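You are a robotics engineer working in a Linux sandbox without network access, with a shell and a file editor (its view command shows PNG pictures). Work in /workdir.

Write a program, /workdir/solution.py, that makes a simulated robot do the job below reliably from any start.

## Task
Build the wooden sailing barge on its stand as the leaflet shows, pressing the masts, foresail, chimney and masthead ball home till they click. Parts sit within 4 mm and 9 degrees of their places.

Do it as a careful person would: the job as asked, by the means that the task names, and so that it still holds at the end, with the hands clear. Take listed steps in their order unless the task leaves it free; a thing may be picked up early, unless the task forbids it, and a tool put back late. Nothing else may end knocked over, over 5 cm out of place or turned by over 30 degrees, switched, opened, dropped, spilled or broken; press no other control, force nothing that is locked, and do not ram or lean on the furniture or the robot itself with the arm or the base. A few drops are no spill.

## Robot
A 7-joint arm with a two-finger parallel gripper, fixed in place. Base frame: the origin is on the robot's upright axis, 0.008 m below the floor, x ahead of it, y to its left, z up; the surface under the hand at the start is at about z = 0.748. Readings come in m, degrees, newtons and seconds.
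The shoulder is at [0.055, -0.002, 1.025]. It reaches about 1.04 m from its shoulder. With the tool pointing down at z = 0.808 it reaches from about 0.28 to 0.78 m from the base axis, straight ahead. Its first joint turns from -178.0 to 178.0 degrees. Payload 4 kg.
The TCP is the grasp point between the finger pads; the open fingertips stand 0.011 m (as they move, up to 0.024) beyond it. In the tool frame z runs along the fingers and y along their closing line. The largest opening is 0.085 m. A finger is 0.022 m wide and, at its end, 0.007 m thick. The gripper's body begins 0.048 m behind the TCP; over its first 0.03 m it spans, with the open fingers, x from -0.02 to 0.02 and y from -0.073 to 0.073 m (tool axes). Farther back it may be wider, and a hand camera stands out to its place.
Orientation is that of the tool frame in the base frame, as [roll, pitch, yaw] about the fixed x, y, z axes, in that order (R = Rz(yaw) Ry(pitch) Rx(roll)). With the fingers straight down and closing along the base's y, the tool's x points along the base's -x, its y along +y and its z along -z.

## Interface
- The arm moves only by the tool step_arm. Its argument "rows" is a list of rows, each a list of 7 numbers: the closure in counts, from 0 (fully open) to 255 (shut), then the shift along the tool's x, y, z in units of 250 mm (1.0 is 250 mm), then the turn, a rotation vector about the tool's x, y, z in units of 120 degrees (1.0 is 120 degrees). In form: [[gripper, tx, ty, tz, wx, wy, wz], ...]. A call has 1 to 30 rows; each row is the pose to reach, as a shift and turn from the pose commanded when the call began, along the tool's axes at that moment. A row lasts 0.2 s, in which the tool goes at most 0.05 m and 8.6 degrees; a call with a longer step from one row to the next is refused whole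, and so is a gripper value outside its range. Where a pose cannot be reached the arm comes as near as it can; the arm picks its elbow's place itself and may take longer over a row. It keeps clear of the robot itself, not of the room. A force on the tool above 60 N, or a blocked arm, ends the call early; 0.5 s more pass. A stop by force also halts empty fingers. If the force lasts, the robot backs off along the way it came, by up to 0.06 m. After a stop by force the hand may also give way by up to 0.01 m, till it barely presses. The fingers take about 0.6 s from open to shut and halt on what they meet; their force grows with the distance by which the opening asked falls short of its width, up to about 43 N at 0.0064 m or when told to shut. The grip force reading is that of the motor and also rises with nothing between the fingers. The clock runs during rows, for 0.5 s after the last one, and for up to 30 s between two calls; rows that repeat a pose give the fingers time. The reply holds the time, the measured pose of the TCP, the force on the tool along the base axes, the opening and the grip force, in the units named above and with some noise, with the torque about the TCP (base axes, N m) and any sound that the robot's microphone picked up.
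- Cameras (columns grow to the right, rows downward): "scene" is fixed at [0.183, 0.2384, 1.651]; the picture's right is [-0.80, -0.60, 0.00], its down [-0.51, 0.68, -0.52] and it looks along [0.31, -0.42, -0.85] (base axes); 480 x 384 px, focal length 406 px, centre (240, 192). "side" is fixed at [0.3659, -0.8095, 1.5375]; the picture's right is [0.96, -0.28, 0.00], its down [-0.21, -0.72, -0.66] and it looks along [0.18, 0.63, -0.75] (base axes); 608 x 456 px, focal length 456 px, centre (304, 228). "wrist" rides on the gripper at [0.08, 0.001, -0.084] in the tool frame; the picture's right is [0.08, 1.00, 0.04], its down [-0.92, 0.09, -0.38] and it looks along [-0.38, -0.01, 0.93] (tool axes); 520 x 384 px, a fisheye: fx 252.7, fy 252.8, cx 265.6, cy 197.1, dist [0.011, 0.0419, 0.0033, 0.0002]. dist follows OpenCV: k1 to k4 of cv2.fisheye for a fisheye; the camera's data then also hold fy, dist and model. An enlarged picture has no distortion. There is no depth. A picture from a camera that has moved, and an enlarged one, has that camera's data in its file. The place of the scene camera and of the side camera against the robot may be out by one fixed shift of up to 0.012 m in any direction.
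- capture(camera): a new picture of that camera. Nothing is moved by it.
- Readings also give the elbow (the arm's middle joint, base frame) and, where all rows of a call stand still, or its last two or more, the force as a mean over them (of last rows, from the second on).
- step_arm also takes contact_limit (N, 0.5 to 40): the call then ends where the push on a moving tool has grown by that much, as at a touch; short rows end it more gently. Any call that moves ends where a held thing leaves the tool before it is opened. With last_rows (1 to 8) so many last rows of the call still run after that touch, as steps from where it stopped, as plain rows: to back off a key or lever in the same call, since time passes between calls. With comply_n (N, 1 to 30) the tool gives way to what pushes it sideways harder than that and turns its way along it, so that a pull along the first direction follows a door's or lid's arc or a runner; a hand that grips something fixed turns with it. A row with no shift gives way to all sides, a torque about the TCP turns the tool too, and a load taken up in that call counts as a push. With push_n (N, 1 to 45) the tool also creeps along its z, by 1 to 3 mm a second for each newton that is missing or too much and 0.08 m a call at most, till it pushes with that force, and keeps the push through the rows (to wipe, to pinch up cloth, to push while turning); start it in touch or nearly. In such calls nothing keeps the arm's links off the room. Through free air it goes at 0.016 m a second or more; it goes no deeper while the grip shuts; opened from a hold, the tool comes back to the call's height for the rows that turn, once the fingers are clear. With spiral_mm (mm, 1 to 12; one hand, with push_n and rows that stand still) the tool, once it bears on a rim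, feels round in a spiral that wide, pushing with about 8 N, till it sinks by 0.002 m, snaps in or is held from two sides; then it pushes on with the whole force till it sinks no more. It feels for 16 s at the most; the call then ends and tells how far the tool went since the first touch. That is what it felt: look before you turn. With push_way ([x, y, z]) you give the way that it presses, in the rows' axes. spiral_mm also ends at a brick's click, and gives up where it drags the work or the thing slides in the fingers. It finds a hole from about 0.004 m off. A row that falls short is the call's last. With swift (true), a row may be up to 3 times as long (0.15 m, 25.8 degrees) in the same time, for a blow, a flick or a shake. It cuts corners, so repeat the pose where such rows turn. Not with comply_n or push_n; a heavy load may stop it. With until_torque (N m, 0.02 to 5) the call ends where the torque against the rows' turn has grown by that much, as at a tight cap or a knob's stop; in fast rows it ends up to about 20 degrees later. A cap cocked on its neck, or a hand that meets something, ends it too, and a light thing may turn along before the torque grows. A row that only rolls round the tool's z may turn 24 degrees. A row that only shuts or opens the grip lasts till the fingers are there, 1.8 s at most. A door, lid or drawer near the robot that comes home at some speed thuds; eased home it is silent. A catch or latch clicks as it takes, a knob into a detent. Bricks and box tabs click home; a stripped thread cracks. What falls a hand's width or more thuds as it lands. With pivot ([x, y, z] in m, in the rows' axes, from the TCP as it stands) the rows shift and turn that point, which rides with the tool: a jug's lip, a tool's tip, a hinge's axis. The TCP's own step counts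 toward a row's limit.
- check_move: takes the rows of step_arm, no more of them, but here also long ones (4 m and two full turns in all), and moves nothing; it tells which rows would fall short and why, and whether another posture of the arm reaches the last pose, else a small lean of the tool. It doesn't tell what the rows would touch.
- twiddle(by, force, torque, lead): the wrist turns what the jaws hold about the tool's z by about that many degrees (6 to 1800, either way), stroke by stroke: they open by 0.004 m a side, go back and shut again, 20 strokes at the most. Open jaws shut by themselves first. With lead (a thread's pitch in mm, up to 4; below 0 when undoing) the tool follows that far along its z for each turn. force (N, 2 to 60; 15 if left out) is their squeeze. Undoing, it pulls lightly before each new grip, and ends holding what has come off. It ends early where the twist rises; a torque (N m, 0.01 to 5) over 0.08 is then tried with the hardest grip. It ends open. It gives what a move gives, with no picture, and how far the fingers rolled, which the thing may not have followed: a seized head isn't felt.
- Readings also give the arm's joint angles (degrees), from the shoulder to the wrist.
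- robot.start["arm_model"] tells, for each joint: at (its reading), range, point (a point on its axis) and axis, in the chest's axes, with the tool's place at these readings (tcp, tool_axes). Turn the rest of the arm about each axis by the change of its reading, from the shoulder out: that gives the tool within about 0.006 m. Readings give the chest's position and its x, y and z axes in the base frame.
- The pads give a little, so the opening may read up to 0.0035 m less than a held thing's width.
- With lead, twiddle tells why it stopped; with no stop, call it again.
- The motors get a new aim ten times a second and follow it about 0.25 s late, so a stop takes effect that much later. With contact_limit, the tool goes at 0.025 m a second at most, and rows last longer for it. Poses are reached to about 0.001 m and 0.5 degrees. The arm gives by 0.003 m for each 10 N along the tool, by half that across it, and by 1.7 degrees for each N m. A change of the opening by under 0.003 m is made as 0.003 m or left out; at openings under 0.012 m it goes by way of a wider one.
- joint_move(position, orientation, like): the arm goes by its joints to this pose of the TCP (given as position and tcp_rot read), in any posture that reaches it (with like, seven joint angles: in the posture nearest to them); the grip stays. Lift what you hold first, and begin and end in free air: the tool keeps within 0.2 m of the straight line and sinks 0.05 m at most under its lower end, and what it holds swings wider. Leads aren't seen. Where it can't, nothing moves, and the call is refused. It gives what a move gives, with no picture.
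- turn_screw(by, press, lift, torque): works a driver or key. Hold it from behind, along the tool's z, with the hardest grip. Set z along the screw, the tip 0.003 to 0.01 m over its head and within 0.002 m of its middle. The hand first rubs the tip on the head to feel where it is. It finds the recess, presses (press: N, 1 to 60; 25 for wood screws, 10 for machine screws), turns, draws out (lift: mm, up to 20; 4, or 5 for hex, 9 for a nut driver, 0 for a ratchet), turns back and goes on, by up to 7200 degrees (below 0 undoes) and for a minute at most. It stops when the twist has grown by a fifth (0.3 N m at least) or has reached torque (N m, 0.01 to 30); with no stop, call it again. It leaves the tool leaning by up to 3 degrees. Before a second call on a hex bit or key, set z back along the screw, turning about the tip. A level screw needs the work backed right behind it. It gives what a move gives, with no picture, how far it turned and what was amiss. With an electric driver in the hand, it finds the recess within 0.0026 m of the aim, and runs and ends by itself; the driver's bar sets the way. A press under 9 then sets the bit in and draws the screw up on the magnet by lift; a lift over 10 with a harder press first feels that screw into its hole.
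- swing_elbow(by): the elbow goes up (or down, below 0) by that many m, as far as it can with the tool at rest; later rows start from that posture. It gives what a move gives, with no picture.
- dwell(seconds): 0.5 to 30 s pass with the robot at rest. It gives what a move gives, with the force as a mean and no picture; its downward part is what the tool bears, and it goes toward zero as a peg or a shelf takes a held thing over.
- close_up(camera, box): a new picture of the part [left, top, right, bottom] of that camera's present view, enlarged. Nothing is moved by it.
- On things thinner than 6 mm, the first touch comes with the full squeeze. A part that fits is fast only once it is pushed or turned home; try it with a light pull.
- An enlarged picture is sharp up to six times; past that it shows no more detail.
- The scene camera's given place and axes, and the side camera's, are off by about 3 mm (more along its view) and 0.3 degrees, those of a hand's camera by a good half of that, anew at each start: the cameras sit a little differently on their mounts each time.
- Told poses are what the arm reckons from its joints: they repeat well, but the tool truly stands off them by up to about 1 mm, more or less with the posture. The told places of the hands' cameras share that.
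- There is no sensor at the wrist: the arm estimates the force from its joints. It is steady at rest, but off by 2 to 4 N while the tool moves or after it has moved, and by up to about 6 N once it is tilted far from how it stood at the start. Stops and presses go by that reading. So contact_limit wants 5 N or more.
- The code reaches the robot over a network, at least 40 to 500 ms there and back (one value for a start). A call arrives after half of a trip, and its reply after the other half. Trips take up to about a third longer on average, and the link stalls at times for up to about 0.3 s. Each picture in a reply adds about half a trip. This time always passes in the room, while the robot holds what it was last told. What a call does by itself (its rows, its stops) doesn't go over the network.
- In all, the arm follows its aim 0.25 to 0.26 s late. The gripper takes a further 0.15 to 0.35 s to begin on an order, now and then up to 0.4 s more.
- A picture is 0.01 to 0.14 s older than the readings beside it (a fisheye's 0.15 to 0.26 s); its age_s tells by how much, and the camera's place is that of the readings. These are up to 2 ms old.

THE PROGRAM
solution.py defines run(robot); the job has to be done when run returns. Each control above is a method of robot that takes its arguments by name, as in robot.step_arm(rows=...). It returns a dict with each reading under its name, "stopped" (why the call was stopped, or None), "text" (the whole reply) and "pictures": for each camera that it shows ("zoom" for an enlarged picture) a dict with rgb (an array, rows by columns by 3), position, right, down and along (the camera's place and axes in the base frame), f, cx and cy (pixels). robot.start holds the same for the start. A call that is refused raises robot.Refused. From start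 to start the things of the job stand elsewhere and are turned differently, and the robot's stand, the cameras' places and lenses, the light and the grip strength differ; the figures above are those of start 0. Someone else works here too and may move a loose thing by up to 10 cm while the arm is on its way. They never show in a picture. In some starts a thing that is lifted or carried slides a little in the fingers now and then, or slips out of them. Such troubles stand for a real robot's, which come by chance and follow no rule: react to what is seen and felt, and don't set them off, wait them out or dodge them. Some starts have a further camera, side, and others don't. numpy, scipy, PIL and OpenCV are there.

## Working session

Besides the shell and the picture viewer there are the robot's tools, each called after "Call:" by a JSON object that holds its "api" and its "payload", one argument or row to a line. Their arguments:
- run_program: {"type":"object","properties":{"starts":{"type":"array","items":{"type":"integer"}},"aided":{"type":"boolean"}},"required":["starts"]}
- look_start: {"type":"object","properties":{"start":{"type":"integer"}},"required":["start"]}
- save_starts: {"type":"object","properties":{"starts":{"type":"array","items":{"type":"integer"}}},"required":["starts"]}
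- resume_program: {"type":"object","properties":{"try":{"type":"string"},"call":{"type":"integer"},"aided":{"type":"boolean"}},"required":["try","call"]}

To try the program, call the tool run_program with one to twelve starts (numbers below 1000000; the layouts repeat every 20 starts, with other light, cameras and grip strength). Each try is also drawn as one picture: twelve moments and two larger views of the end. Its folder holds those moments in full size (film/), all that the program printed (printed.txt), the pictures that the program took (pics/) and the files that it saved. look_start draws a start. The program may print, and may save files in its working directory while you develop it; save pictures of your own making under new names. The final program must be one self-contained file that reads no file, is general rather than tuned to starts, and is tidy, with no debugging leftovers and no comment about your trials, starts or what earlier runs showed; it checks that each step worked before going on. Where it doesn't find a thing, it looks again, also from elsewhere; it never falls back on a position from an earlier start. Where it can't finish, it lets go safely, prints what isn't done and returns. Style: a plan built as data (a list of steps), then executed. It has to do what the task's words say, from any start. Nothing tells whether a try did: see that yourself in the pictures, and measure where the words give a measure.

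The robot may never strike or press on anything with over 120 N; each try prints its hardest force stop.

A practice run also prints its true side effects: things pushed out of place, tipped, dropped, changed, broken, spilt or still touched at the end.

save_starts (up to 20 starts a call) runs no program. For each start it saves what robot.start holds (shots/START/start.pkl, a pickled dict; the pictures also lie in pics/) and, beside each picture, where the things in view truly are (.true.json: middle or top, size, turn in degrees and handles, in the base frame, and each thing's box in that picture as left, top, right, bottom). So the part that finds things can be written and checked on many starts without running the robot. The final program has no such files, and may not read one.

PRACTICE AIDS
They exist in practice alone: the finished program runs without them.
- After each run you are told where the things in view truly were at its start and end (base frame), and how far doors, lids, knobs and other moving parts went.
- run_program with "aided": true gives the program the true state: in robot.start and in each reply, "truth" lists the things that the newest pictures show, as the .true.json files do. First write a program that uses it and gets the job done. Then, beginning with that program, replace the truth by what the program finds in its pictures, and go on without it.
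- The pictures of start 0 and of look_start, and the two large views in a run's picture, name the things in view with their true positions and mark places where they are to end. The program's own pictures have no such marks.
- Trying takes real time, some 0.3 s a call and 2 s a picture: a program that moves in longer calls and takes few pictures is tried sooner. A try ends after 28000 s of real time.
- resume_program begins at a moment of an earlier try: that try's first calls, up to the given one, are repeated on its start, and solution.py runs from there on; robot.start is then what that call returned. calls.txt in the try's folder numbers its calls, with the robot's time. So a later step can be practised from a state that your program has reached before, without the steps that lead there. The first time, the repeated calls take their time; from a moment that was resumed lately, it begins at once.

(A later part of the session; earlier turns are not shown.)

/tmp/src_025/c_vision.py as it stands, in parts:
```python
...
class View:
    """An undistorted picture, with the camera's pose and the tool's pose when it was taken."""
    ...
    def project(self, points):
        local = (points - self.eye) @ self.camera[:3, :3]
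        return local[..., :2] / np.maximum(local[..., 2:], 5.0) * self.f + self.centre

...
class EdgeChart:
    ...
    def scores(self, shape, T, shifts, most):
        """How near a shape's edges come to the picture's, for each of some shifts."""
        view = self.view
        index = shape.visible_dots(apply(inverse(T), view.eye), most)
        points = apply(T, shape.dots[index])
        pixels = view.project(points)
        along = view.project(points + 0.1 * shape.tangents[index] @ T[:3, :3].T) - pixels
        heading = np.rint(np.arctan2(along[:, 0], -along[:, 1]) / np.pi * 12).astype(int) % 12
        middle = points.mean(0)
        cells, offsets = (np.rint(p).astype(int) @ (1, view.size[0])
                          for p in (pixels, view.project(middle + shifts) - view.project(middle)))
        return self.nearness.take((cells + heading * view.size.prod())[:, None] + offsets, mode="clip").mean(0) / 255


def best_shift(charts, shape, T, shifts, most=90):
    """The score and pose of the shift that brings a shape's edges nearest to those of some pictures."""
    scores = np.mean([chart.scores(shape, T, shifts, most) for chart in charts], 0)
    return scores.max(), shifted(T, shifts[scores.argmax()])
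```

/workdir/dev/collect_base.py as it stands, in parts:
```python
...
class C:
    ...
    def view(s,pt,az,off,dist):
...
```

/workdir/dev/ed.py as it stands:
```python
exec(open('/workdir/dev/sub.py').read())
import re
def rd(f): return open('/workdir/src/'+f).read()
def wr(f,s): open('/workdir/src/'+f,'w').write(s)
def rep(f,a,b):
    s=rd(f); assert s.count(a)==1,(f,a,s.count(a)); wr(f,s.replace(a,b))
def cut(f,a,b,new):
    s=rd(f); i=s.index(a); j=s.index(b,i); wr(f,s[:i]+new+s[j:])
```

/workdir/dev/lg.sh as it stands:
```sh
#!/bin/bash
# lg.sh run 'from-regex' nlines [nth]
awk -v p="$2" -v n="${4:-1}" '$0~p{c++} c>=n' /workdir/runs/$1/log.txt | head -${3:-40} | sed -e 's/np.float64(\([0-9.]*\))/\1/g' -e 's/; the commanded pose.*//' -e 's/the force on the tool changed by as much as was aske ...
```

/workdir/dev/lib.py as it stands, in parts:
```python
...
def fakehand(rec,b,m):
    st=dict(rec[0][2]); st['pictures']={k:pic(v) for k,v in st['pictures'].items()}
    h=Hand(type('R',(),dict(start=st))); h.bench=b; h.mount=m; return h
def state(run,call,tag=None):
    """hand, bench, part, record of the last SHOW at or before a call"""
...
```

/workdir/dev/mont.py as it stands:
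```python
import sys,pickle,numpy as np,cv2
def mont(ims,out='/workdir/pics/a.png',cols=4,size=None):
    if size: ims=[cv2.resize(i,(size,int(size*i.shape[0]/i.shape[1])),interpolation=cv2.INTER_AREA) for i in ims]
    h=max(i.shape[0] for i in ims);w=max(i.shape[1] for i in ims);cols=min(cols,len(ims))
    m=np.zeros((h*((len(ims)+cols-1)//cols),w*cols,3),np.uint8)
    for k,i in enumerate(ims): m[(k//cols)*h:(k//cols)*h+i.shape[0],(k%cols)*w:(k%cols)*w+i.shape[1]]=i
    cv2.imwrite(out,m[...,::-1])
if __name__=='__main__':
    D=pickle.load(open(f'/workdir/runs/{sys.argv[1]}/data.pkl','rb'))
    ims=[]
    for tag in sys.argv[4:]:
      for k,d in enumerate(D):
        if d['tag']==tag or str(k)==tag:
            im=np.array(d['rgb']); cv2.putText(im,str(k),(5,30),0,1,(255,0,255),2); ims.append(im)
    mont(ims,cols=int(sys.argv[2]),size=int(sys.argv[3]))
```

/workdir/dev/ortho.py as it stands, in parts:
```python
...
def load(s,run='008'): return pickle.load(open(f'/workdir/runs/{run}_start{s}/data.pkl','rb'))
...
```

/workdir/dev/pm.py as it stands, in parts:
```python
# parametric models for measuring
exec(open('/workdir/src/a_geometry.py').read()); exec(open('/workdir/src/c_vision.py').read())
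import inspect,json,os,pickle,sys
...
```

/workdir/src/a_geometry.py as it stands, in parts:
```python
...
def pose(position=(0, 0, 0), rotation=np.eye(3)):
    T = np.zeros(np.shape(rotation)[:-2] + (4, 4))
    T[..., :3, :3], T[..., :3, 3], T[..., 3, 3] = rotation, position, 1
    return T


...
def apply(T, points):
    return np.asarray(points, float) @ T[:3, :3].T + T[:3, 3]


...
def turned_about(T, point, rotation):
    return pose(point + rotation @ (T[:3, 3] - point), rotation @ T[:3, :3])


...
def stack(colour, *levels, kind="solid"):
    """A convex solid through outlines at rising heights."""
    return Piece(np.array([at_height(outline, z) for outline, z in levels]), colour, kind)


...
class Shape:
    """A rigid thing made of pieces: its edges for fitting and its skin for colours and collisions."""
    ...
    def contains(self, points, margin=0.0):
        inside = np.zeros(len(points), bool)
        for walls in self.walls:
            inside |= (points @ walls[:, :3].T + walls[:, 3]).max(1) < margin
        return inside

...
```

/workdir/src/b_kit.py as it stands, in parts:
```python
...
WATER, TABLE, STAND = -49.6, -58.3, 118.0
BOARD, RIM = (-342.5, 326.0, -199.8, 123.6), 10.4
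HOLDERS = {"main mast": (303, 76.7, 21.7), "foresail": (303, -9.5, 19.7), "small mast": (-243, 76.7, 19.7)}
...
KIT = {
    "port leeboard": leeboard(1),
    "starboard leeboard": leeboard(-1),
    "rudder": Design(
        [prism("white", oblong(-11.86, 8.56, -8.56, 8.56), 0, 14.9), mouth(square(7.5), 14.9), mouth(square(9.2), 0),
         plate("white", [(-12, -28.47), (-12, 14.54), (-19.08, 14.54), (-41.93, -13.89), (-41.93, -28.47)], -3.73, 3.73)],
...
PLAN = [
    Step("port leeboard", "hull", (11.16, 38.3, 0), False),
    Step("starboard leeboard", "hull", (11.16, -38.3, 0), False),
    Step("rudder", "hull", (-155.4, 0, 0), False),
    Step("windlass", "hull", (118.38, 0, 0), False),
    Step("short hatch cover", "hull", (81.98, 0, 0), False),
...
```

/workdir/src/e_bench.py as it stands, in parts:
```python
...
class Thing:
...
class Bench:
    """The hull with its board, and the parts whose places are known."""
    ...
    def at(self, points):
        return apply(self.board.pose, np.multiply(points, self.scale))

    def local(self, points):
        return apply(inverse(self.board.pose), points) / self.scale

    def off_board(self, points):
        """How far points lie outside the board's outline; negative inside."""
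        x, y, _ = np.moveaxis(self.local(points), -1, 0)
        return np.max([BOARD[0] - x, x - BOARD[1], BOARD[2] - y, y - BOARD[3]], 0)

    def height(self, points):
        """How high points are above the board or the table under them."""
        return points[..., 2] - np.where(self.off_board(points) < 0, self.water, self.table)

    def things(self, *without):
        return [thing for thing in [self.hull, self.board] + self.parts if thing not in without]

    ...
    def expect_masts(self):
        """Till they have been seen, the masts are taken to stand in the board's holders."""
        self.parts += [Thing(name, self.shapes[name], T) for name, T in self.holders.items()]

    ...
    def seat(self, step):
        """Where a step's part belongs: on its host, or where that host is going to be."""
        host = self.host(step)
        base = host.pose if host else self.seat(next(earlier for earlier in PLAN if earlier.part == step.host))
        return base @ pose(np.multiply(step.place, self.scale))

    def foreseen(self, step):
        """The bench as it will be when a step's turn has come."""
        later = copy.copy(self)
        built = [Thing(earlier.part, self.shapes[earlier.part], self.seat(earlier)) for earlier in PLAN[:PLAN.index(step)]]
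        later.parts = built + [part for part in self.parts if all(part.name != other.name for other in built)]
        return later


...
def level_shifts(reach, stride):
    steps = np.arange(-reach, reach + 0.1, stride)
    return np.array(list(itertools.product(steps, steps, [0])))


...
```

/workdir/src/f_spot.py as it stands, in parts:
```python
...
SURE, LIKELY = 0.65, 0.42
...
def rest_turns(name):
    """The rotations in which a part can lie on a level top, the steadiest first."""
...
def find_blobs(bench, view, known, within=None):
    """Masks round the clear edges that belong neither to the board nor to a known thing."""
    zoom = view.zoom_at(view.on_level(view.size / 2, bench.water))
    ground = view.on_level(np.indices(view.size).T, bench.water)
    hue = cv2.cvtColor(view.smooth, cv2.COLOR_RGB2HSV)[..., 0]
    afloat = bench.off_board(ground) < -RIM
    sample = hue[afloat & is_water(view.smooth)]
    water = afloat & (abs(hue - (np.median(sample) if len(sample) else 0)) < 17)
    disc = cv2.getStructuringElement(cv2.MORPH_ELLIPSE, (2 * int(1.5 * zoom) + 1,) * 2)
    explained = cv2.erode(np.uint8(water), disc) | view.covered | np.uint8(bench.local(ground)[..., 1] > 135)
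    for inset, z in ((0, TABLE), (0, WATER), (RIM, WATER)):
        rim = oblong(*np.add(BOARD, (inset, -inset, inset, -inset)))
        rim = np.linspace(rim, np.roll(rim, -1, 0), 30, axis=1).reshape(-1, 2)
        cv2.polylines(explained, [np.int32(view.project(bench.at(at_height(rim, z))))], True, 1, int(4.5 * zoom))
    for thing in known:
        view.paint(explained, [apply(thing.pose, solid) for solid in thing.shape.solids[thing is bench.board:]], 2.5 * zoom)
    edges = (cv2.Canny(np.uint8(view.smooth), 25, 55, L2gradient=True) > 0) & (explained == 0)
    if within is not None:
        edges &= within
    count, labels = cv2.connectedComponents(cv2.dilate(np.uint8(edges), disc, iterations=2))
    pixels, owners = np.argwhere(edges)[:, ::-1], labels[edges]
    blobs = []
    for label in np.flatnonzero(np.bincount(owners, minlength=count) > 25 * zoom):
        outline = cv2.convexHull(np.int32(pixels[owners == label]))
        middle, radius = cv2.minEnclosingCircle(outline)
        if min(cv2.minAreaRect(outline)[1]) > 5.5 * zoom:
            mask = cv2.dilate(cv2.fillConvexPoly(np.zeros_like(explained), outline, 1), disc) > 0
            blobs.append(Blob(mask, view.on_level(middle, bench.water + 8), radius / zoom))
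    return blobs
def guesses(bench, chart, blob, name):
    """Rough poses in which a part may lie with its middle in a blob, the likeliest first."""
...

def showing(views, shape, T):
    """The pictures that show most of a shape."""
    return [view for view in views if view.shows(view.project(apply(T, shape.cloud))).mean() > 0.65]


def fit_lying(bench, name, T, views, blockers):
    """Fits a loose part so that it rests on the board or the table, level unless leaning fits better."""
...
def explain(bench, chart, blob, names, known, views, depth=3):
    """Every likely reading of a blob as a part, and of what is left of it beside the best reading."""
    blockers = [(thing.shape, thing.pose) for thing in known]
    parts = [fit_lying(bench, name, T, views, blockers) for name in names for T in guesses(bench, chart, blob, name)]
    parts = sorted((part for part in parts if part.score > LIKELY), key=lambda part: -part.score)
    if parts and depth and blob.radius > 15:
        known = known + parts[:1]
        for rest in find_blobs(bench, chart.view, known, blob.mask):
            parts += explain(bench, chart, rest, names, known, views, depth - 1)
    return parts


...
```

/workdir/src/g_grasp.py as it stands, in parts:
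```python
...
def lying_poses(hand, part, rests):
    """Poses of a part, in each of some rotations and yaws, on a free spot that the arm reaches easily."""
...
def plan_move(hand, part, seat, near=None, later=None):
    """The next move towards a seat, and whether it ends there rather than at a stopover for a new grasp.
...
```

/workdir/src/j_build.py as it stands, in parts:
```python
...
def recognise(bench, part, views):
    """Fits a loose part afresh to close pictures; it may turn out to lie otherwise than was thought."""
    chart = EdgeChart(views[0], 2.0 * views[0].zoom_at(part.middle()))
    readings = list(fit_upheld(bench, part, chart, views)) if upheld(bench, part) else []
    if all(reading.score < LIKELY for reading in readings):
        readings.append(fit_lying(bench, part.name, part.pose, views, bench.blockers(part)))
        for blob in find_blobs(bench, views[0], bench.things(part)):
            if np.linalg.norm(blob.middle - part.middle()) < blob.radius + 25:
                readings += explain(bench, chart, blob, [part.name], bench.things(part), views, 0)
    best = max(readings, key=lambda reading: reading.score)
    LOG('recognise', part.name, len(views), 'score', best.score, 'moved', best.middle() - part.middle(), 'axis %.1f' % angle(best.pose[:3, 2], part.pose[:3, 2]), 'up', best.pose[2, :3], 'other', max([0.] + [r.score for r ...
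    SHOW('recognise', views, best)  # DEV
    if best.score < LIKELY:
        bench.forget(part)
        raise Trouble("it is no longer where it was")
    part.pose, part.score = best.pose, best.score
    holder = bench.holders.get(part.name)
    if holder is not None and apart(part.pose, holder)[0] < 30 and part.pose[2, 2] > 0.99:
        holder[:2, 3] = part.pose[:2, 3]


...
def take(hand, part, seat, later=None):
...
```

View /workdir/pics/a.png

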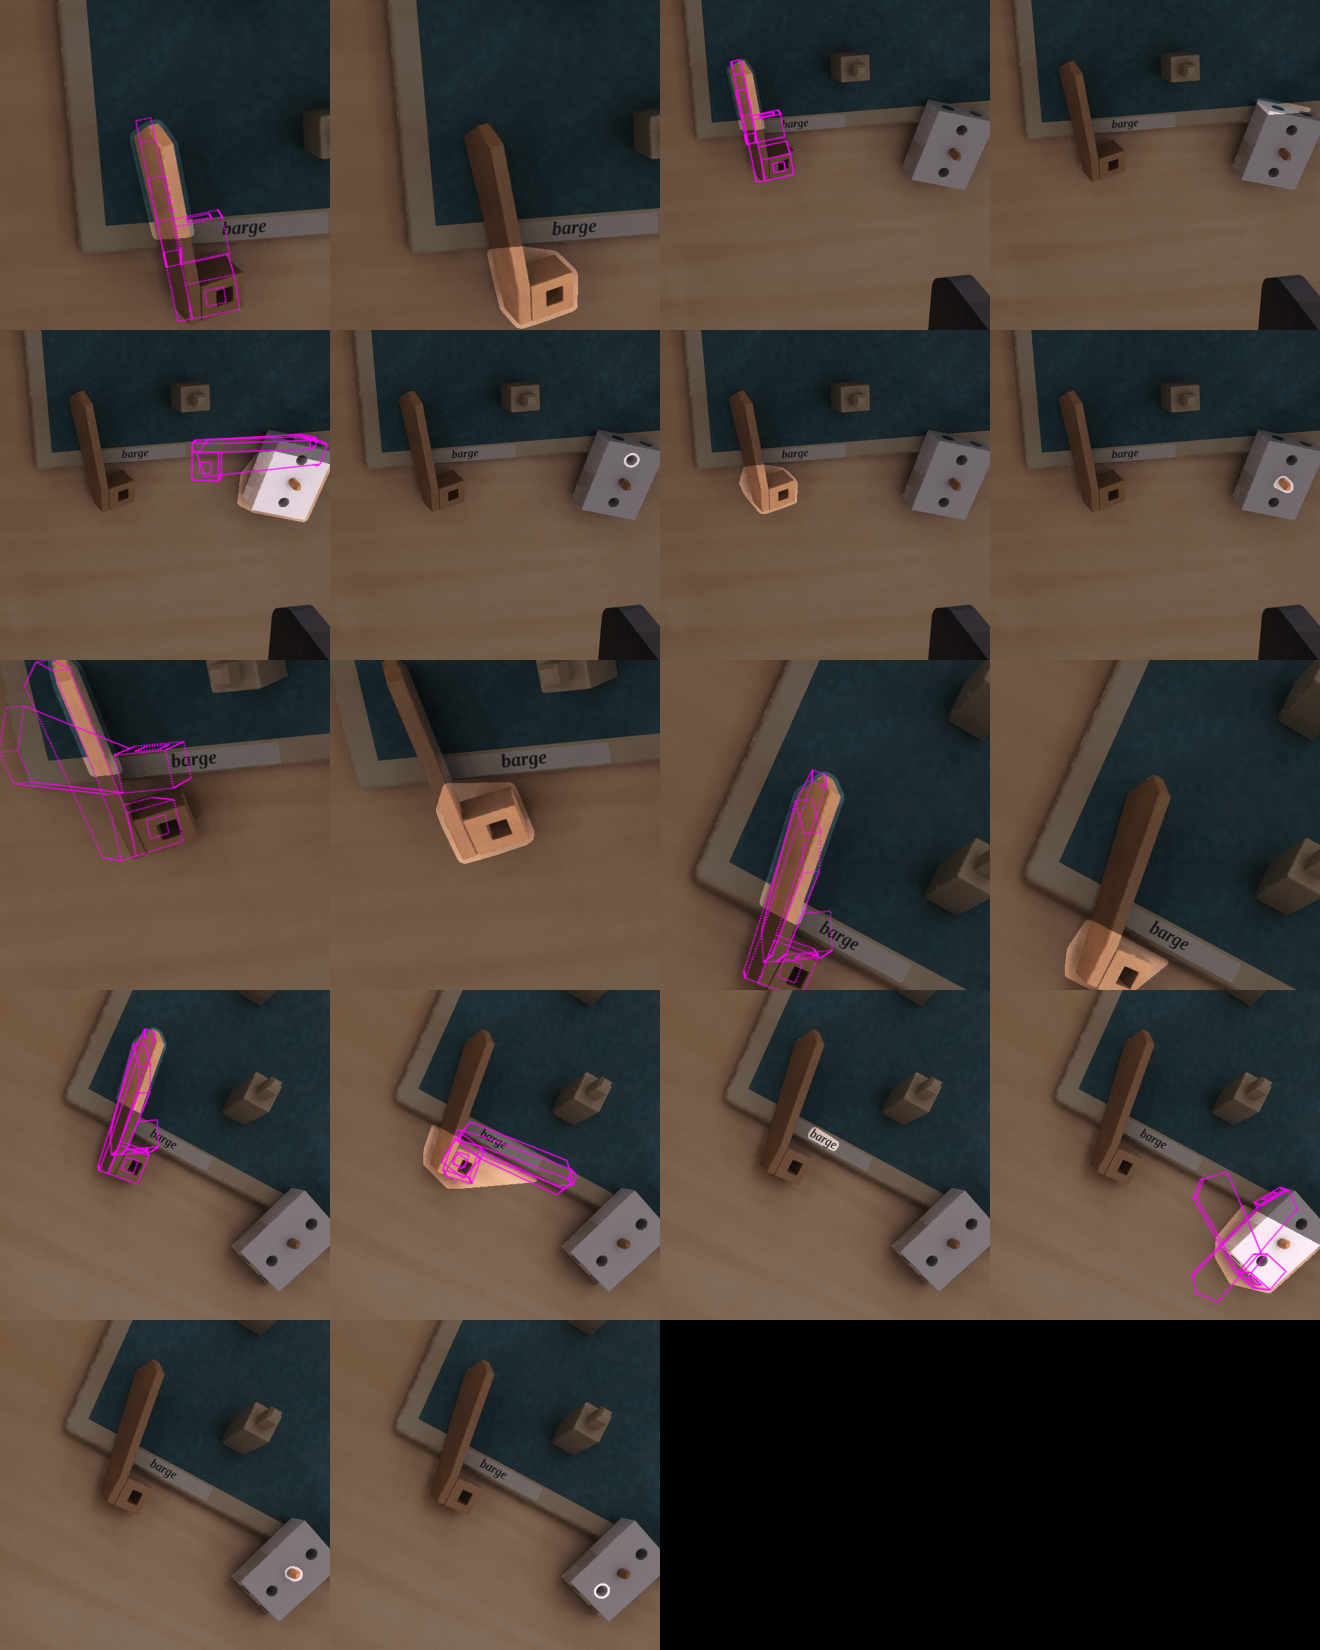

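```bash
cd /workdir && cp -r src /tmp/src_026 && cat > /tmp/e.py <<'EOF'
exec(open('/workdir/dev/ed.py').read())
rep('f_spot.py','''    count, labels = cv2.connectedComponents(cv2.dilate(np.uint8(edges), disc, iterations=2))
''','''    near, across_rim = (cv2.dilate(np.uint8(edges), disc, iterations=steps) for steps in (2, 7))
    count, labels = cv2.connectedComponents(near | across_rim & (abs(outside + RIM / 2) < RIM))
''')
rep('f_spot.py','''    afloat = bench.off_board(ground) < -RIM
''','''    outside = bench.off_board(ground)
    afloat = outside < -RIM
''')
rep('f_spot.py','''| view.covered | np.uint8(bench.local(ground)[..., 1] > 135)''','''| view.covered | np.uint8(~bench.in_bounds(ground))''')
rep('e_bench.py','''    def height(self, points):''','''    def in_bounds(self, points):
        """Whether points are over the table round the board, between the robot's stand and the leaflet."""
        return (self.off_board(points) < 240) & (self.local(points)[..., 1] < 135) & (points[..., 0] > 215)

    def height(self, points):''')
rep('f_spot.py','''def showing(views, shape, T):''','''def leaned(chart, shape, T):
    """The tilted pose near a rough one that suits a picture best."""
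    tilts = Rotation.from_rotvec(list(itertools.product(range(-18, 19, 9), range(-18, 19, 9), (-5, 0, 5))), degrees=True)
    middle, shifts = apply(T, shape.middle), level_shifts(9, 1.5)
    return max((best_shift([chart], shape, turned_about(T, middle, tilt), shifts) for tilt in tilts.as_matrix()),
               key=lambda trial: trial[0])[1]


def showing(views, shape, T):''')
rep('f_spot.py','''    parts = [fit_lying(bench, name, T, views, blockers) for name in names for T in guesses(bench, chart, blob, name)]
''','''    rough = [(name, T) for name in names for T in guesses(bench, chart, blob, name)]
    parts = [fit_lying(bench, name, T, views, blockers) for name, T in rough]
    if all(part.score < SURE + 0.1 for part in parts):
        for name, T in [rough[k] for k in np.argsort([-part.score for part in parts])[:6]]:
            parts.append(fit_lying(bench, name, leaned(chart, bench.shapes[name], T), views, blockers))
''')
rep('c_vision.py','''        middle = points.mean(0)
        cells''','''        middle = apply(T, shape.middle)
        cells''')
rep('c_vision.py','''        return self.nearness.take((cells + heading * view.size.prod())[:, None] + offsets, mode="clip").mean(0) / 255''',
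'''        nearness = self.nearness.take((cells + heading * view.size.prod())[:, None] + offsets, mode="clip")
        return nearness.sum(0) / 255 / max(len(index), 1)''')
EOF
python3 /tmp/e.py; cat > /tmp/t.py <<'EOF'
exec(open('/workdir/dev/lib.py').read())
# table's near edge: where things truly lie, over all saved starts
import json
P=[]
for s in range(40):
    for f in glob.glob('/workdir/shots/%d/pics/*.true.json'%s):
        for t in things(json.load(open(f))):
            if 'centre' in t: P.append((t['name'],*np.array(t['centre'])*1000))
names=sorted({p[0] for p in P}); print(names); A=np.array([p[1:] for p in P]); print(A.min(0),A.max(0))
ims=[]
for s in (0,1,5,8,16,13):
    st=pickle.load(open('/workdir/shots/%d/start.pkl'%s,'rb')); v=View(st['pictures']['scene'],np.eye(4)); im=v.rgb.copy()
    for x in (150,215,280):
        cv2.polylines(im,[np.int32(v.project(np.array([(x,y,748.) for y in range(-700,500,50)])))],False,(255,0,255),1)
    ims.append(im)
mont(ims,cols=3,size=480)
EOF
python3 /tmp/t.py; python3 dev/replay.py 026_start10
```

```text
['deck cabin', 'leeboard', 'lifebuoy', 'long hatch cover', 'main mast', 'rudder', 'short hatch cover', 'small mast', 'stove chimney', 'topsail', 'toy barrel', 'windlass']
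[ 331. -543.  735.] [853. 479. 847.]
026_start10 55s 15 of 15 starboard 0.74 [-297. -186.  -44.] 31; chimney 0.72 [-372.  -74.  -51.] 86; | false barrel 0.52 [ 546. -213.  -49.]
```

View /workdir/pics/a.png

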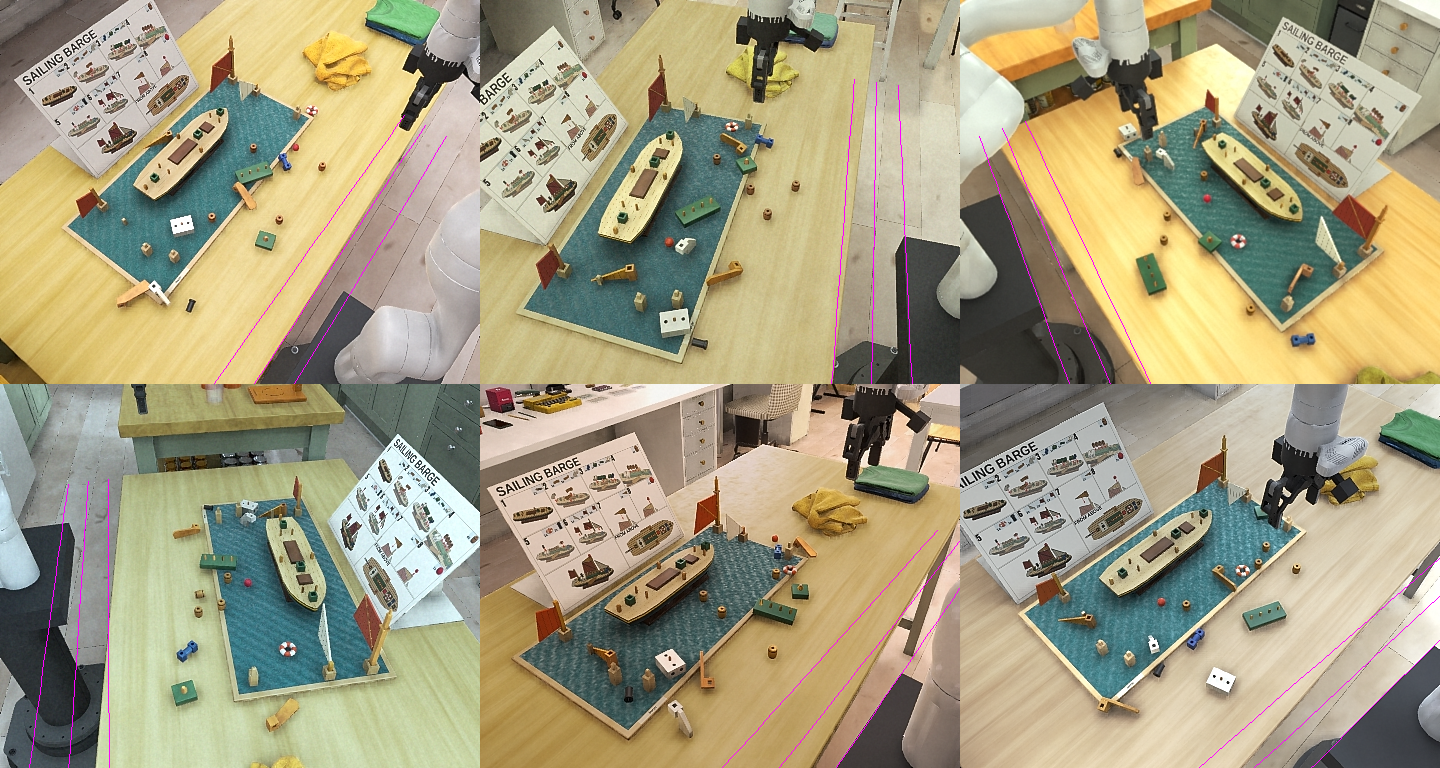

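```bash
cd /workdir && cat > /tmp/e.py <<'EOF'
exec(open('/workdir/dev/ed.py').read())
rep('e_bench.py','''        """Whether points are over the table round the board, between the robot's stand and the leaflet."""
        return (self.off_board(points) < 240) & (self.local(points)[..., 1] < 135) & (points[..., 0] > 215)''','''        """Whether points are over the board or the table close round it, on this side of the leaflet."""
        return (self.off_board(points) < 210) & (self.local(points)[..., 1] < 135)''')
EOF
python3 /tmp/e.py; for s in 1 2 5; do echo == $s; grep -v "^  #\|^watch\|^hold\|^host" runs/026_start$s/log.txt | awk '/INJECT rudder/{c++} c' | head -13 | sed 's/ vs truth//; s/  */ /g' | cut -c1-190; done; cat > /tmp/t.py <<'EOF'
exec(open('/workdir/dev/lib.py').read())
for n in KIT: print(n,[r[2].round(2).tolist() for r in rest_turns(n)])
EOF
python3 /tmp/t.py
```

```text
== 1
INJECT rudder [-166.04 -36.91 53.67]
TROUBLE rudder it slipped out of the fingers
search rudder 0.66 [-145. -100. -39.] 83 ; missing []
recognise rudder 1 score 0.81 moved [-0.73 -0.34 -2.44] axis 7.5 up [ 0.16 0.99 -0.01] other 0.00 
recognise rudder 2 score 0.75 moved [ 0.21 -0.09 -0.44] axis 0.3 up [ 0.16 0.99 -0.01] other 0.00 
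take rudder cost 6.22 width 15.17 opening 21.17 polar [ 5. 559. 789. -2. 1. 44.] put [-48. 469. 792. 62. -5. -6.] axis [-0. 0. -1.] tip [1. 3. 8.]
recognise rudder 1 score 0.81 moved [ 4.99 3.75 -16.09] axis 55.2 up [-0. 0.99 0.17] other 0.49 
recognise rudder 2 score 0.82 moved [-0.08 -0.08 0.06] axis 0.1 up [0. 0.99 0.17] other 0.00 
take rudder cost 7.26 width 30.48 opening 42.48 polar [-45. 502. 769. -5. -1. 106.] put [-48. 499. 767. 61. 3. 93.] axis [-1. -0. 0.] tip [-27. -2. -16.]
recognise rudder 1 score 0.82 moved [ 16.76 13.2 -12.7 ] axis 75.4 up [0.15 0.99 0.02] other 0.18 
recognise rudder 2 score 0.80 moved [ 0.06 -0.12 -0.47] axis 0.1 up [0.15 0.99 0.02] other 0.00 
take rudder cost 6.05 width 15.17 opening 27.17 polar [-41. 473. 780. 1. 1. 4.] put [-48. 469. 792. 62. -5. -5.] axis [-0. 0. -1.] tip [1. 3. 8.]
recognise rudder 1 score 0.68 moved [ 6.23 4.38 -15.78] axis 53.6 up [0. 0.99 0.17] other 0.28 
== 2
INJECT rudder [-193.42 -32.43 56.37]
TROUBLE rudder it slipped out of the fingers
search topsail 0.83 [-32. 86. -44.] 89 ; rudder 0.78 [-236. -53. -41.] 78 ; missing []
recognise rudder 1 score 0.89 moved [-0.39 -0.01 -1.2 ] axis 1.8 up [0. 0.99 0.16] other 0.44 
recognise rudder 2 score 0.82 moved [-0.05 -0.1 0.04] axis 0.1 up [0. 0.99 0.16] other 0.00 
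take rudder cost 8.22 width 29.40 opening 41.40 polar [ 25. 577. 775. -24. -26. 138.] put [ 17. 485. 776. 16. -5. 73.] axis [-1. -0. 0.] tip [-26. 5. -25.]
recognise rudder 1 score 0.78 moved [ 0.54 6.86 -14.07] axis 53.0 up [0. 0.99 0.17] other 0.21 
recognise rudder 2 score 0.79 moved [-0.09 0.05 -0. ] axis 0.1 up [0. 0.99 0.17] other 0.00 
take rudder cost 8.07 width 29.40 opening 41.40 polar [ 20. 494. 775. -35. 6. 80.] put [ 17. 485. 776. 16. -5. 73.] axis [-1. -0. 0.] tip [-26. 5. -25.]
recognise rudder 1 score 0.83 moved [ 1.07 8.37 -12.68] axis 61.6 up [0.15 0.99 0.02] other 0.17 
recognise rudder 2 score 0.73 moved [ 0.26 0.02 -1.37] axis 0.4 up [0.15 0.99 0.01] other 0.00 
take rudder cost 8.13 width 14.64 opening 26.64 polar [ 23. 470. 783. -1. -7. -11.] put [ 23. 474. 795. -39. -48. 235.] axis [-0. 0. -1.] tip [-1. 3. 7.]
recognise rudder 1 score 0.76 moved [ 2.82 4.94 -15.06] axis 57.6 up [0. 0.99 0.17] other 0.00 
== 5
INJECT rudder [-189.27 -64.08 30.75]
TROUBLE rudder it slipped out of the fingers
search rudder 0.85 [-214. -176. -34.] 128 ; missing []
recognise rudder 1 score 0.83 moved [ 0.26 -0.51 1.4 ] axis 1.5 up [ 0.8 -0. -0.6] other 0.62 
recognise rudder 2 score 0.83 moved [-0.05 -0.02 -0.11] axis 1.1 up [ 0.79 0. -0.62] other 0.00 
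take rudder cost 5.05 width 14.62 opening 26.62 polar [ 10. 505. 785. 29. 28. 63.] put [ 24. 378. 800. -63. 8. -15.] axis [0. 0. 1.] tip [-2. -0. 7.]
recognise rudder 1 score 0.84 moved [-10.8 39.52 -14.48] axis 80.8 up [-0.81 0. 0.59] other 0.04 
recognise rudder 2 score 0.64 moved [-0.31 -0.2 0.26] axis 0.9 up [-0.81 -0. 0.59] other 0.00 
take rudder cost 0.89 width 16.79 opening 28.79 polar [ 31. 384. 771. -38. 7. 79.] put [ 6. 646. 827. -15. -0. -90.] axis [ 0. -1. 0.] tip [-1. 0. 6.]
TROUBLE rudder it slipped out of the fingers
search masthead 0.96 [ -33. -117. -40.] 0 ; deck cabi 0.94 [-365. -150. -38.] 10 ; long hatc 0.94 [ 59. -340. -44.] 0 ; barrel 0.90 [ 4. -270. -47.] 0 ; barrel 0.90 [-95. -80. -38.] 0 ; life
recognise rudder 1 score 0.80 moved [-0.64 -0.49 0.03] axis 0.3 up [-0. -0.99 0.17] other 0.00 
recognise rudder 2 score 0.80 moved [-0.1 0.03 0.18] axis 0.3 up [ 0. -0.99 0.17] other 0.00 
port leeboard [[0.0, -1.0, 0.0], [0.3, 0.0, -0.95], [0.31, 0.95, -0.0], [-0.37, 0.0, 0.93], [0.0, 0.81, 0.58], [-1.0, 0.0, 0.0]]
starboard leeboard [[0.0, 1.0, 0.0], [0.3, 0.0, -0.95], [0.31, -0.95, -0.0], [-0.37, 0.0, 0.93], [0.0, -0.81, 0.58], [-1.0, 0.0, 0.0]]
rudder [[-0.81, 0.0, 0.59], [0.78, 0.0, -0.63], [0.05, 0.0, -1.0], [0.0, 0.0, 1.0], [0.0, -0.99, 0.17], [0.0, 0.99, 0.17]]
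windlass [[1.0, 0.0, 0.0], [0.0, 1.0, 0.0], [0.0, 0.0, 1.0], [0.0, 0.0, -1.0]]
short hatch cover [[0.0, 0.0, 1.0], [0.62, 0.0, -0.78], [1.0, 0.0, 0.0], [0.0, 1.0, 0.0], [0.0, 0.58, -0.81], [0.0, 0.0, -1.0], [0.32, 0.32, -0.89], [0.32, -0.32, -0.89]]
long hatch cover [[0.0, 0.0, 1.0], [0.0, 0.57, -0.82], [1.0, 0.0, 0.0], [0.0, 1.0, 0.0], [0.0, 0.0, -1.0]]
deck cabin [[0.0, 0.0, 1.0], [1.0, 0.0, 0.0], [0.0, 1.0, 0.0], [0.52, 0.0, -0.85], [0.0, 0.42, -0.91], [0.0, 0.0, -1.0]]
barrel [[0.0, 0.0, 1.0], [0.0, 0.0, -1.0], [1.0, -0.0, -0.03]]
lifebuoy [[0.0, 0.0, 1.0]]
chimney [[0.0, 0.0, -1.0], [0.0, 0.0, 1.0], [1.0, 0.0, 0.06]]
foresail [[0.03, -1.0, 0.0], [0.03, 1.0, 0.0], [-0.67, 0.0, -0.74], [0.45, 0.0, 0.89], [1.0, 0.0, 0.08]]
main mast [[0.04, -1.0, 0.02], [0.04, 1.0, 0.02], [-1.0, 0.0, 0.02], [0.39, 0.0, 0.92], [0.97, 0.0, -0.26], [0.46, 0.0, -0.89]]
small mast [[0.04, 1.0, 0.0], [0.04, -1.0, 0.0], [-1.0, 0.0, 0.0], [-0.05, 0.0, -1.0], [0.56, 0.0, 0.83], [0.98, 0.0, -0.2]]
topsail [[-1.0, 0.0, 0.0], [0.34, 0.0, -0.94], [0.09, 0.0, 1.0], [0.08, 1.0, 0.0], [0.08, -1.0, 0.0]]
masthead ball [[0.0, 0.0, 1.0], [0.0, 0.0, -1.0], [0.97, 0.0, -0.22]]
```

```bash
cd /workdir && dev/lg.sh 026_start1 'take rudder cost 6.22' 22 | cut -c1-200; cat > /tmp/t.py <<'EOF'
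exec(open('/workdir/dev/lib.py').read())
import re
for run in ('026_start1','026_start2'):
  L=open('/workdir/runs/%s/log.txt'%run).read(); i=L.index('INJECT rudder')
  for m in list(re.finditer(r'#(\d+) close_up wrist\nrecognise rudder 2[^\n]*\ntake',L[i:]))[:3]:
    h,b,p,S,rec=state(run,int(m[1]),'recognise')
    mv,final=plan_move(h,p,b.seat(PLAN[2])); T=mv.goal@mv.grasp
    print(run,m[1],round(mv.cost,1),final,'goal up',mv.goal[2,:3],'closing z',T[2,1].round(2),'ahead z',T[2,2].round(2),'rel',mv.release-mv.width)
shape=Shape(KIT['rudder'].pieces)
grid = shape.middle + np.stack(np.meshgrid(*[np.linspace(-0.5, 0.5, 30)] * 3), -1).reshape(-1, 3) * np.ptp(shape.corners, 0)
corners = shape.corners - grid[shape.contains(grid)].mean(0)
for r in rest_turns('rudder'):
    lying = corners @ r.T
    foot = cv2.convexHull(np.float32(lying[lying[:, 2] < lying[:, 2].min() + 0.2, :2]))
    print(r[2],round(cv2.pointPolygonTest(foot, (0, 0), True),1),-lying[:,2].min().round(1))
EOF
python3 /tmp/t.py
```

```text
take rudder cost 6.22 width 15.17 opening 21.17 polar [5. 559. 789. -2. 1. 44.] put [-48. 469. 792. 62. -5. -6.] axis [-0. 0. -1.] tip [1. 3. 8.]
 #194 sa 3 t 372.80 [617.3 44.6 833.7] F [-2.1,-1.2,0.2] op 21.1 j [-16,54,-43,76,39,66,17]
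 #195 sa 3 t 374.10 [617.9 45.6 819.2] F [-2.4,0.4,0.3] op 21.1 j [-16,55,-42,77,39,64,16]
 #196 sa 13 cl6 t 377.40 [618.2 44.3 788.5] F [-3.3,-1.7,-0.6] op 21.1 j [-15,57,-40,78,41,61,16]
 #197 sa 3 t 379.10 [618.2 44.3 788.7] F [-3.0,-1.8,-0.6] op 15.6 j [-15,57,-40,78,41,61,16]
 #198 sa 5 t 380.80 [617.9 44.1 821.2] F [-4.0,-0.7,-1.0] op 15.6 j [-16,55,-43,77,40,64,16]
 #199 close_up wrist
 #200 close_up scene
watch [0. 0. 0.]
hold rudder [0.81,0.79] [181,138] 0.80 slid [0.18 -0.28 0.13] turned [-0.07 -0.21 -0.17] vs truth 
 #201 swing_elbow 0 {'by': 0.3} t 384.20 [617.6 44.4 820.9] F [-2.5,-1.1,1.3] op 15.6 j [-2,48,-14,78,14,57,34] out of reach,approached as far as the arm can: row 1
 #202 sa 22 t 389.40 [377.2 -346. 830.3] F [-2.7,0.0,2.2] op 15.6 j [-91,61,-20,90,-40,68,51]
 #203 sa 16 cl6 t 393.30 [377.4 -347. 792.1] F [-1.9,-0.6,5.8] op 15.6 j [-91,66,-20,88,-40,66,54]
 #204 sa 3 t 395.80 [377.2 -347.1 792.1] F [-1.2,-1.3,1.6] op 27.3 j [-91,66,-20,88,-40,66,54]
 #205 sa 5 t 397.60 [345.6 -370.6 811.5] F [-1.9,-1.9,1.4] op 27.3 j [-93,64,-18,85,-38,72,52]
 #206 sa 3 t 399.70 [345.3 -370.3 811.4] F [-1.8,-1.8,2.0] op 85.0 j [-93,64,-18,85,-38,72,52]
 #207 sa 15 t 403.40 [364.3 -297.4 873.4] F [0.4,0.2,0.3] op 85.0 j [-40,23,5,116,-4,32,2]
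 #208 close_up wrist
 #209 close_up wrist
recognise rudder 1 score 0.81 moved [4.99 3.75 -16.09] axis 55.2 up [-0. 0.99 0.17] other 0.49 vs truth 
 #210 sa 20 t 410.50 [415.7 -351.2 813.8] F [-2.0,0.5,0.2] op 85.0 j [-52,42,-17,95,23,46,84]
 #211 close_up wrist
026_start1 193 6.2 False goal up [0.08 0.46 0.88] closing z -0.88 ahead z -0.47 rel 12.0
026_start1 211 7.3 False goal up [0.   0.24 0.97] closing z -0.0 ahead z -0.48 rel 12.0
026_start1 228 6.0 False goal up [0.07 0.46 0.88] closing z -0.88 ahead z -0.47 rel 12.0
026_start2 168 8.2 False goal up [0.   0.47 0.88] closing z -0.0 ahead z -0.96 rel 12.000000000000004
026_start2 185 8.1 False goal up [0.   0.47 0.88] closing z -0.0 ahead z -0.96 rel 12.000000000000004
026_start2 201 8.1 False goal up [0.07 0.46 0.88] closing z -0.88 ahead z -0.47 rel 12.0
[-0.81  0.    0.59] 6.3 17.3
[ 0.78  0.   -0.63] 3.7 14.2
[ 0.05  0.   -1.  ] 3.4 17.5
[0. 0. 1.] 2.8 25.7
[ 0.   -0.99  0.17] 0.9 8.0
[0.   0.99 0.17] 0.9 8.0
```

```bash
cd /workdir && cat > dev/rests.py <<'EOF'
# rests.py [names] : chain of planned moves from every rest on open ground
exec(open('/workdir/dev/lib.py').read())
d='/workdir/runs/026_start1'; T,k,m=pickle.load(open(d+'/cal.pkl','rb')); f=open(d+'/rec.pkl','rb'); rec=[pickle.load(f)]
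used=[]
if 'tipping_reach' in globals():
    _t=tipping_reach
    def tipping_reach(*a): used.append(1); return _t(*a)
for name in sys.argv[1:] or [n for n in KIT if n not in HOLDERS]:
    step=next(s for s in PLAN if s.part==name)
    for rest in rest_turns(name):
        b=Bench(T,k); b.expect_masts(); b=b.foreseen(step)
        for q in b.parts: q.seated=q.score==0 and abs(q.pose[2,3]-b.water)>1
        h=fakehand(rec,b,m); p=Thing(name,b.shapes[name],pose(b.at((0,-160,WATER))),1.); b.parts.append(p)
        p.pose=lying_poses(h,p,[rest])[-1]; out=[]; t=time.time()
        for i in range(5):
            used.clear()
            try: mv,final=plan_move(h,p,b.seat(step))
            except Trouble as e: out.append('FAIL'); break
            out.append('%s%s %.1f'%('TIP' if used else '','seat' if final else mv.goal[2,:3].round(1),mv.cost))
            if final or used: break
            p.pose=mv.goal
        print(name[:9],rest[2].round(1),'->',' -> '.join(out),'%ds'%(time.time()-t),flush=True)
EOF
python3 dev/rests.py | sed 's/  */ /g'
```

```text
port leeb [ 0. -1. 0.] -> [-0.4 0. 0.9] 11.1 -> seat 2.4 0s
port leeb [ 0.3 0. -1. ] -> [ 0. -1. 0.] 19.3 -> [-0.4 0. 0.9] 11.1 -> seat 2.4 0s
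port leeb [ 0.3 1. -0. ] -> [0. 0.8 0.6] 13.0 -> [-0.4 0. 0.9] 8.3 -> seat 2.4 1s
port leeb [-0.4 0. 0.9] -> seat 2.4 0s
port leeb [0. 0.8 0.6] -> [-0.4 0. 0.9] 8.3 -> seat 2.4 0s
port leeb [-1. 0. 0.] -> [-0.4 0. 0.9] 7.2 -> seat 2.4 0s
starboard [0. 1. 0.] -> [-0.4 0. 0.9] 9.8 -> seat 0.8 0s
starboard [ 0.3 0. -1. ] -> [0. 1. 0.] 18.8 -> [-0.4 0. 0.9] 9.8 -> seat 0.8 1s
starboard [ 0.3 -1. -0. ] -> [ 0. -0.8 0.6] 7.0 -> seat 2.3 0s
starboard [-0.4 0. 0.9] -> seat 0.8 0s
starboard [ 0. -0.8 0.6] -> seat 2.3 0s
starboard [-1. 0. 0.] -> [-0.4 0. 0.9] 5.5 -> seat 0.8 0s
rudder [-0.8 0. 0.6] -> [0. 0. 1.] 3.5 -> seat 0.4 0s
rudder [ 0.8 0. -0.6] -> TIP[0.5 0. 0.9] 5.9 1s
rudder [ 0. 0. -1.] -> TIP[ 0.8 0. -0.6] 9.4 1s
rudder [0. 0. 1.] -> seat 0.4 0s
rudder [ 0. -1. 0.2] -> TIP[ 0. -0.2 1. ] 7.5 1s
rudder [0. 1. 0.2] -> TIP[0. 0.2 1. ] 7.4 1s
windlass [1. 0. 0.] -> [-1. -0. 0.] 5.6 -> seat 3.0 0s
windlass [0. 1. 0.] -> seat 6.0 0s
windlass [0. 0. 1.] -> seat 0.6 0s
windlass [ 0. 0. -1.] -> [0. 1. 0.] 11.2 -> seat 6.0 0s
short hat [0. 0. 1.] -> seat 0.5 0s
short hat [ 0.6 0. -0.8] -> [-1. -0. 0.] 5.8 -> seat 2.3 0s
short hat [1. 0. 0.] -> [-1. -0. 0.] 4.8 -> seat 2.3 0s
short hat [0. 1. 0.] -> [0. 0. 1.] 6.1 -> seat 0.5 0s
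short hat [ 0. 0.6 -0.8] -> [ 0.3 0.3 -0.9] 8.5 -> [-1. -0. 0.] 5.8 -> seat 2.3 1s
short hat [ 0. 0. -1.] -> [1. 0. 0.] 7.5 -> seat 2.3 0s
short hat [ 0.3 0.3 -0.9] -> [-1. -0. 0.] 5.8 -> seat 2.3 0s
short hat [ 0.3 -0.3 -0.9] -> [-1. -0. 0.] 5.8 -> seat 2.3 0s
long hatc [0. 0. 1.] -> seat 0.3 0s
long hatc [ 0. 0.6 -0.8] -> [1. 0. 0.] 12.2 -> seat 2.3 0s
long hatc [1. 0. 0.] -> [-1. -0. 0.] 7.6 -> seat 2.3 0s
long hatc [0. 1. 0.] -> FAIL 1s
long hatc [ 0. 0. -1.] -> [1. 0. 0.] 7.3 -> seat 2.3 0s
deck cabi [0. 0. 1.] -> seat 0.2 0s
deck cabi [1. 0. 0.] -> [-1. -0. 0.] 5.5 -> seat 3.0 0s
deck cabi [0. 1. 0.] -> [0. 0. 1.] 5.0 -> seat 0.2 0s
deck cabi [ 0.5 0. -0.9] -> [-1. -0. 0.] 7.0 -> seat 3.0 0s
deck cabi [ 0. 0.4 -0.9] -> [1. 0. 0.] 9.2 -> seat 3.1 0s
deck cabi [ 0. 0. -1.] -> [1. 0. 0.] 8.2 -> seat 3.0 0s
barrel [0. 0. 1.] -> seat 0.3 0s
barrel [ 0. 0. -1.] -> [-1. -0. -0.] 10.7 -> seat 3.1 6s
barrel [ 1. -0. -0.] -> seat 3.1 1s
lifebuoy [0. 0. 1.] -> seat 1.9 1s
chimney [ 0. 0. -1.] -> TIP[ 0.9 0. -0.4] 12.8 3s
chimney [0. 0. 1.] -> seat 0.0 0s
chimney [1. 0. 0.1] -> seat 4.7 2s
topsail [-1. 0. 0.] -> seat 3.1 0s
topsail [ 0.3 0. -0.9] -> [-1. 0. 0.] 14.6 -> seat 3.1 0s
topsail [0.1 0. 1. ] -> seat 3.0 0s
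topsail [0.1 1. 0. ] -> [0.1 0. 1. ] 12.3 -> seat 3.0 0s
topsail [ 0.1 -1. 0. ] -> seat 8.8 0s
masthead [0. 0. 1.] -> seat 1.3 0s
masthead [ 0. 0. -1.] -> [ 1. 0. -0.2] 10.0 -> seat 4.3 3s
masthead [ 1. 0. -0.2] -> seat 4.7 2s
```

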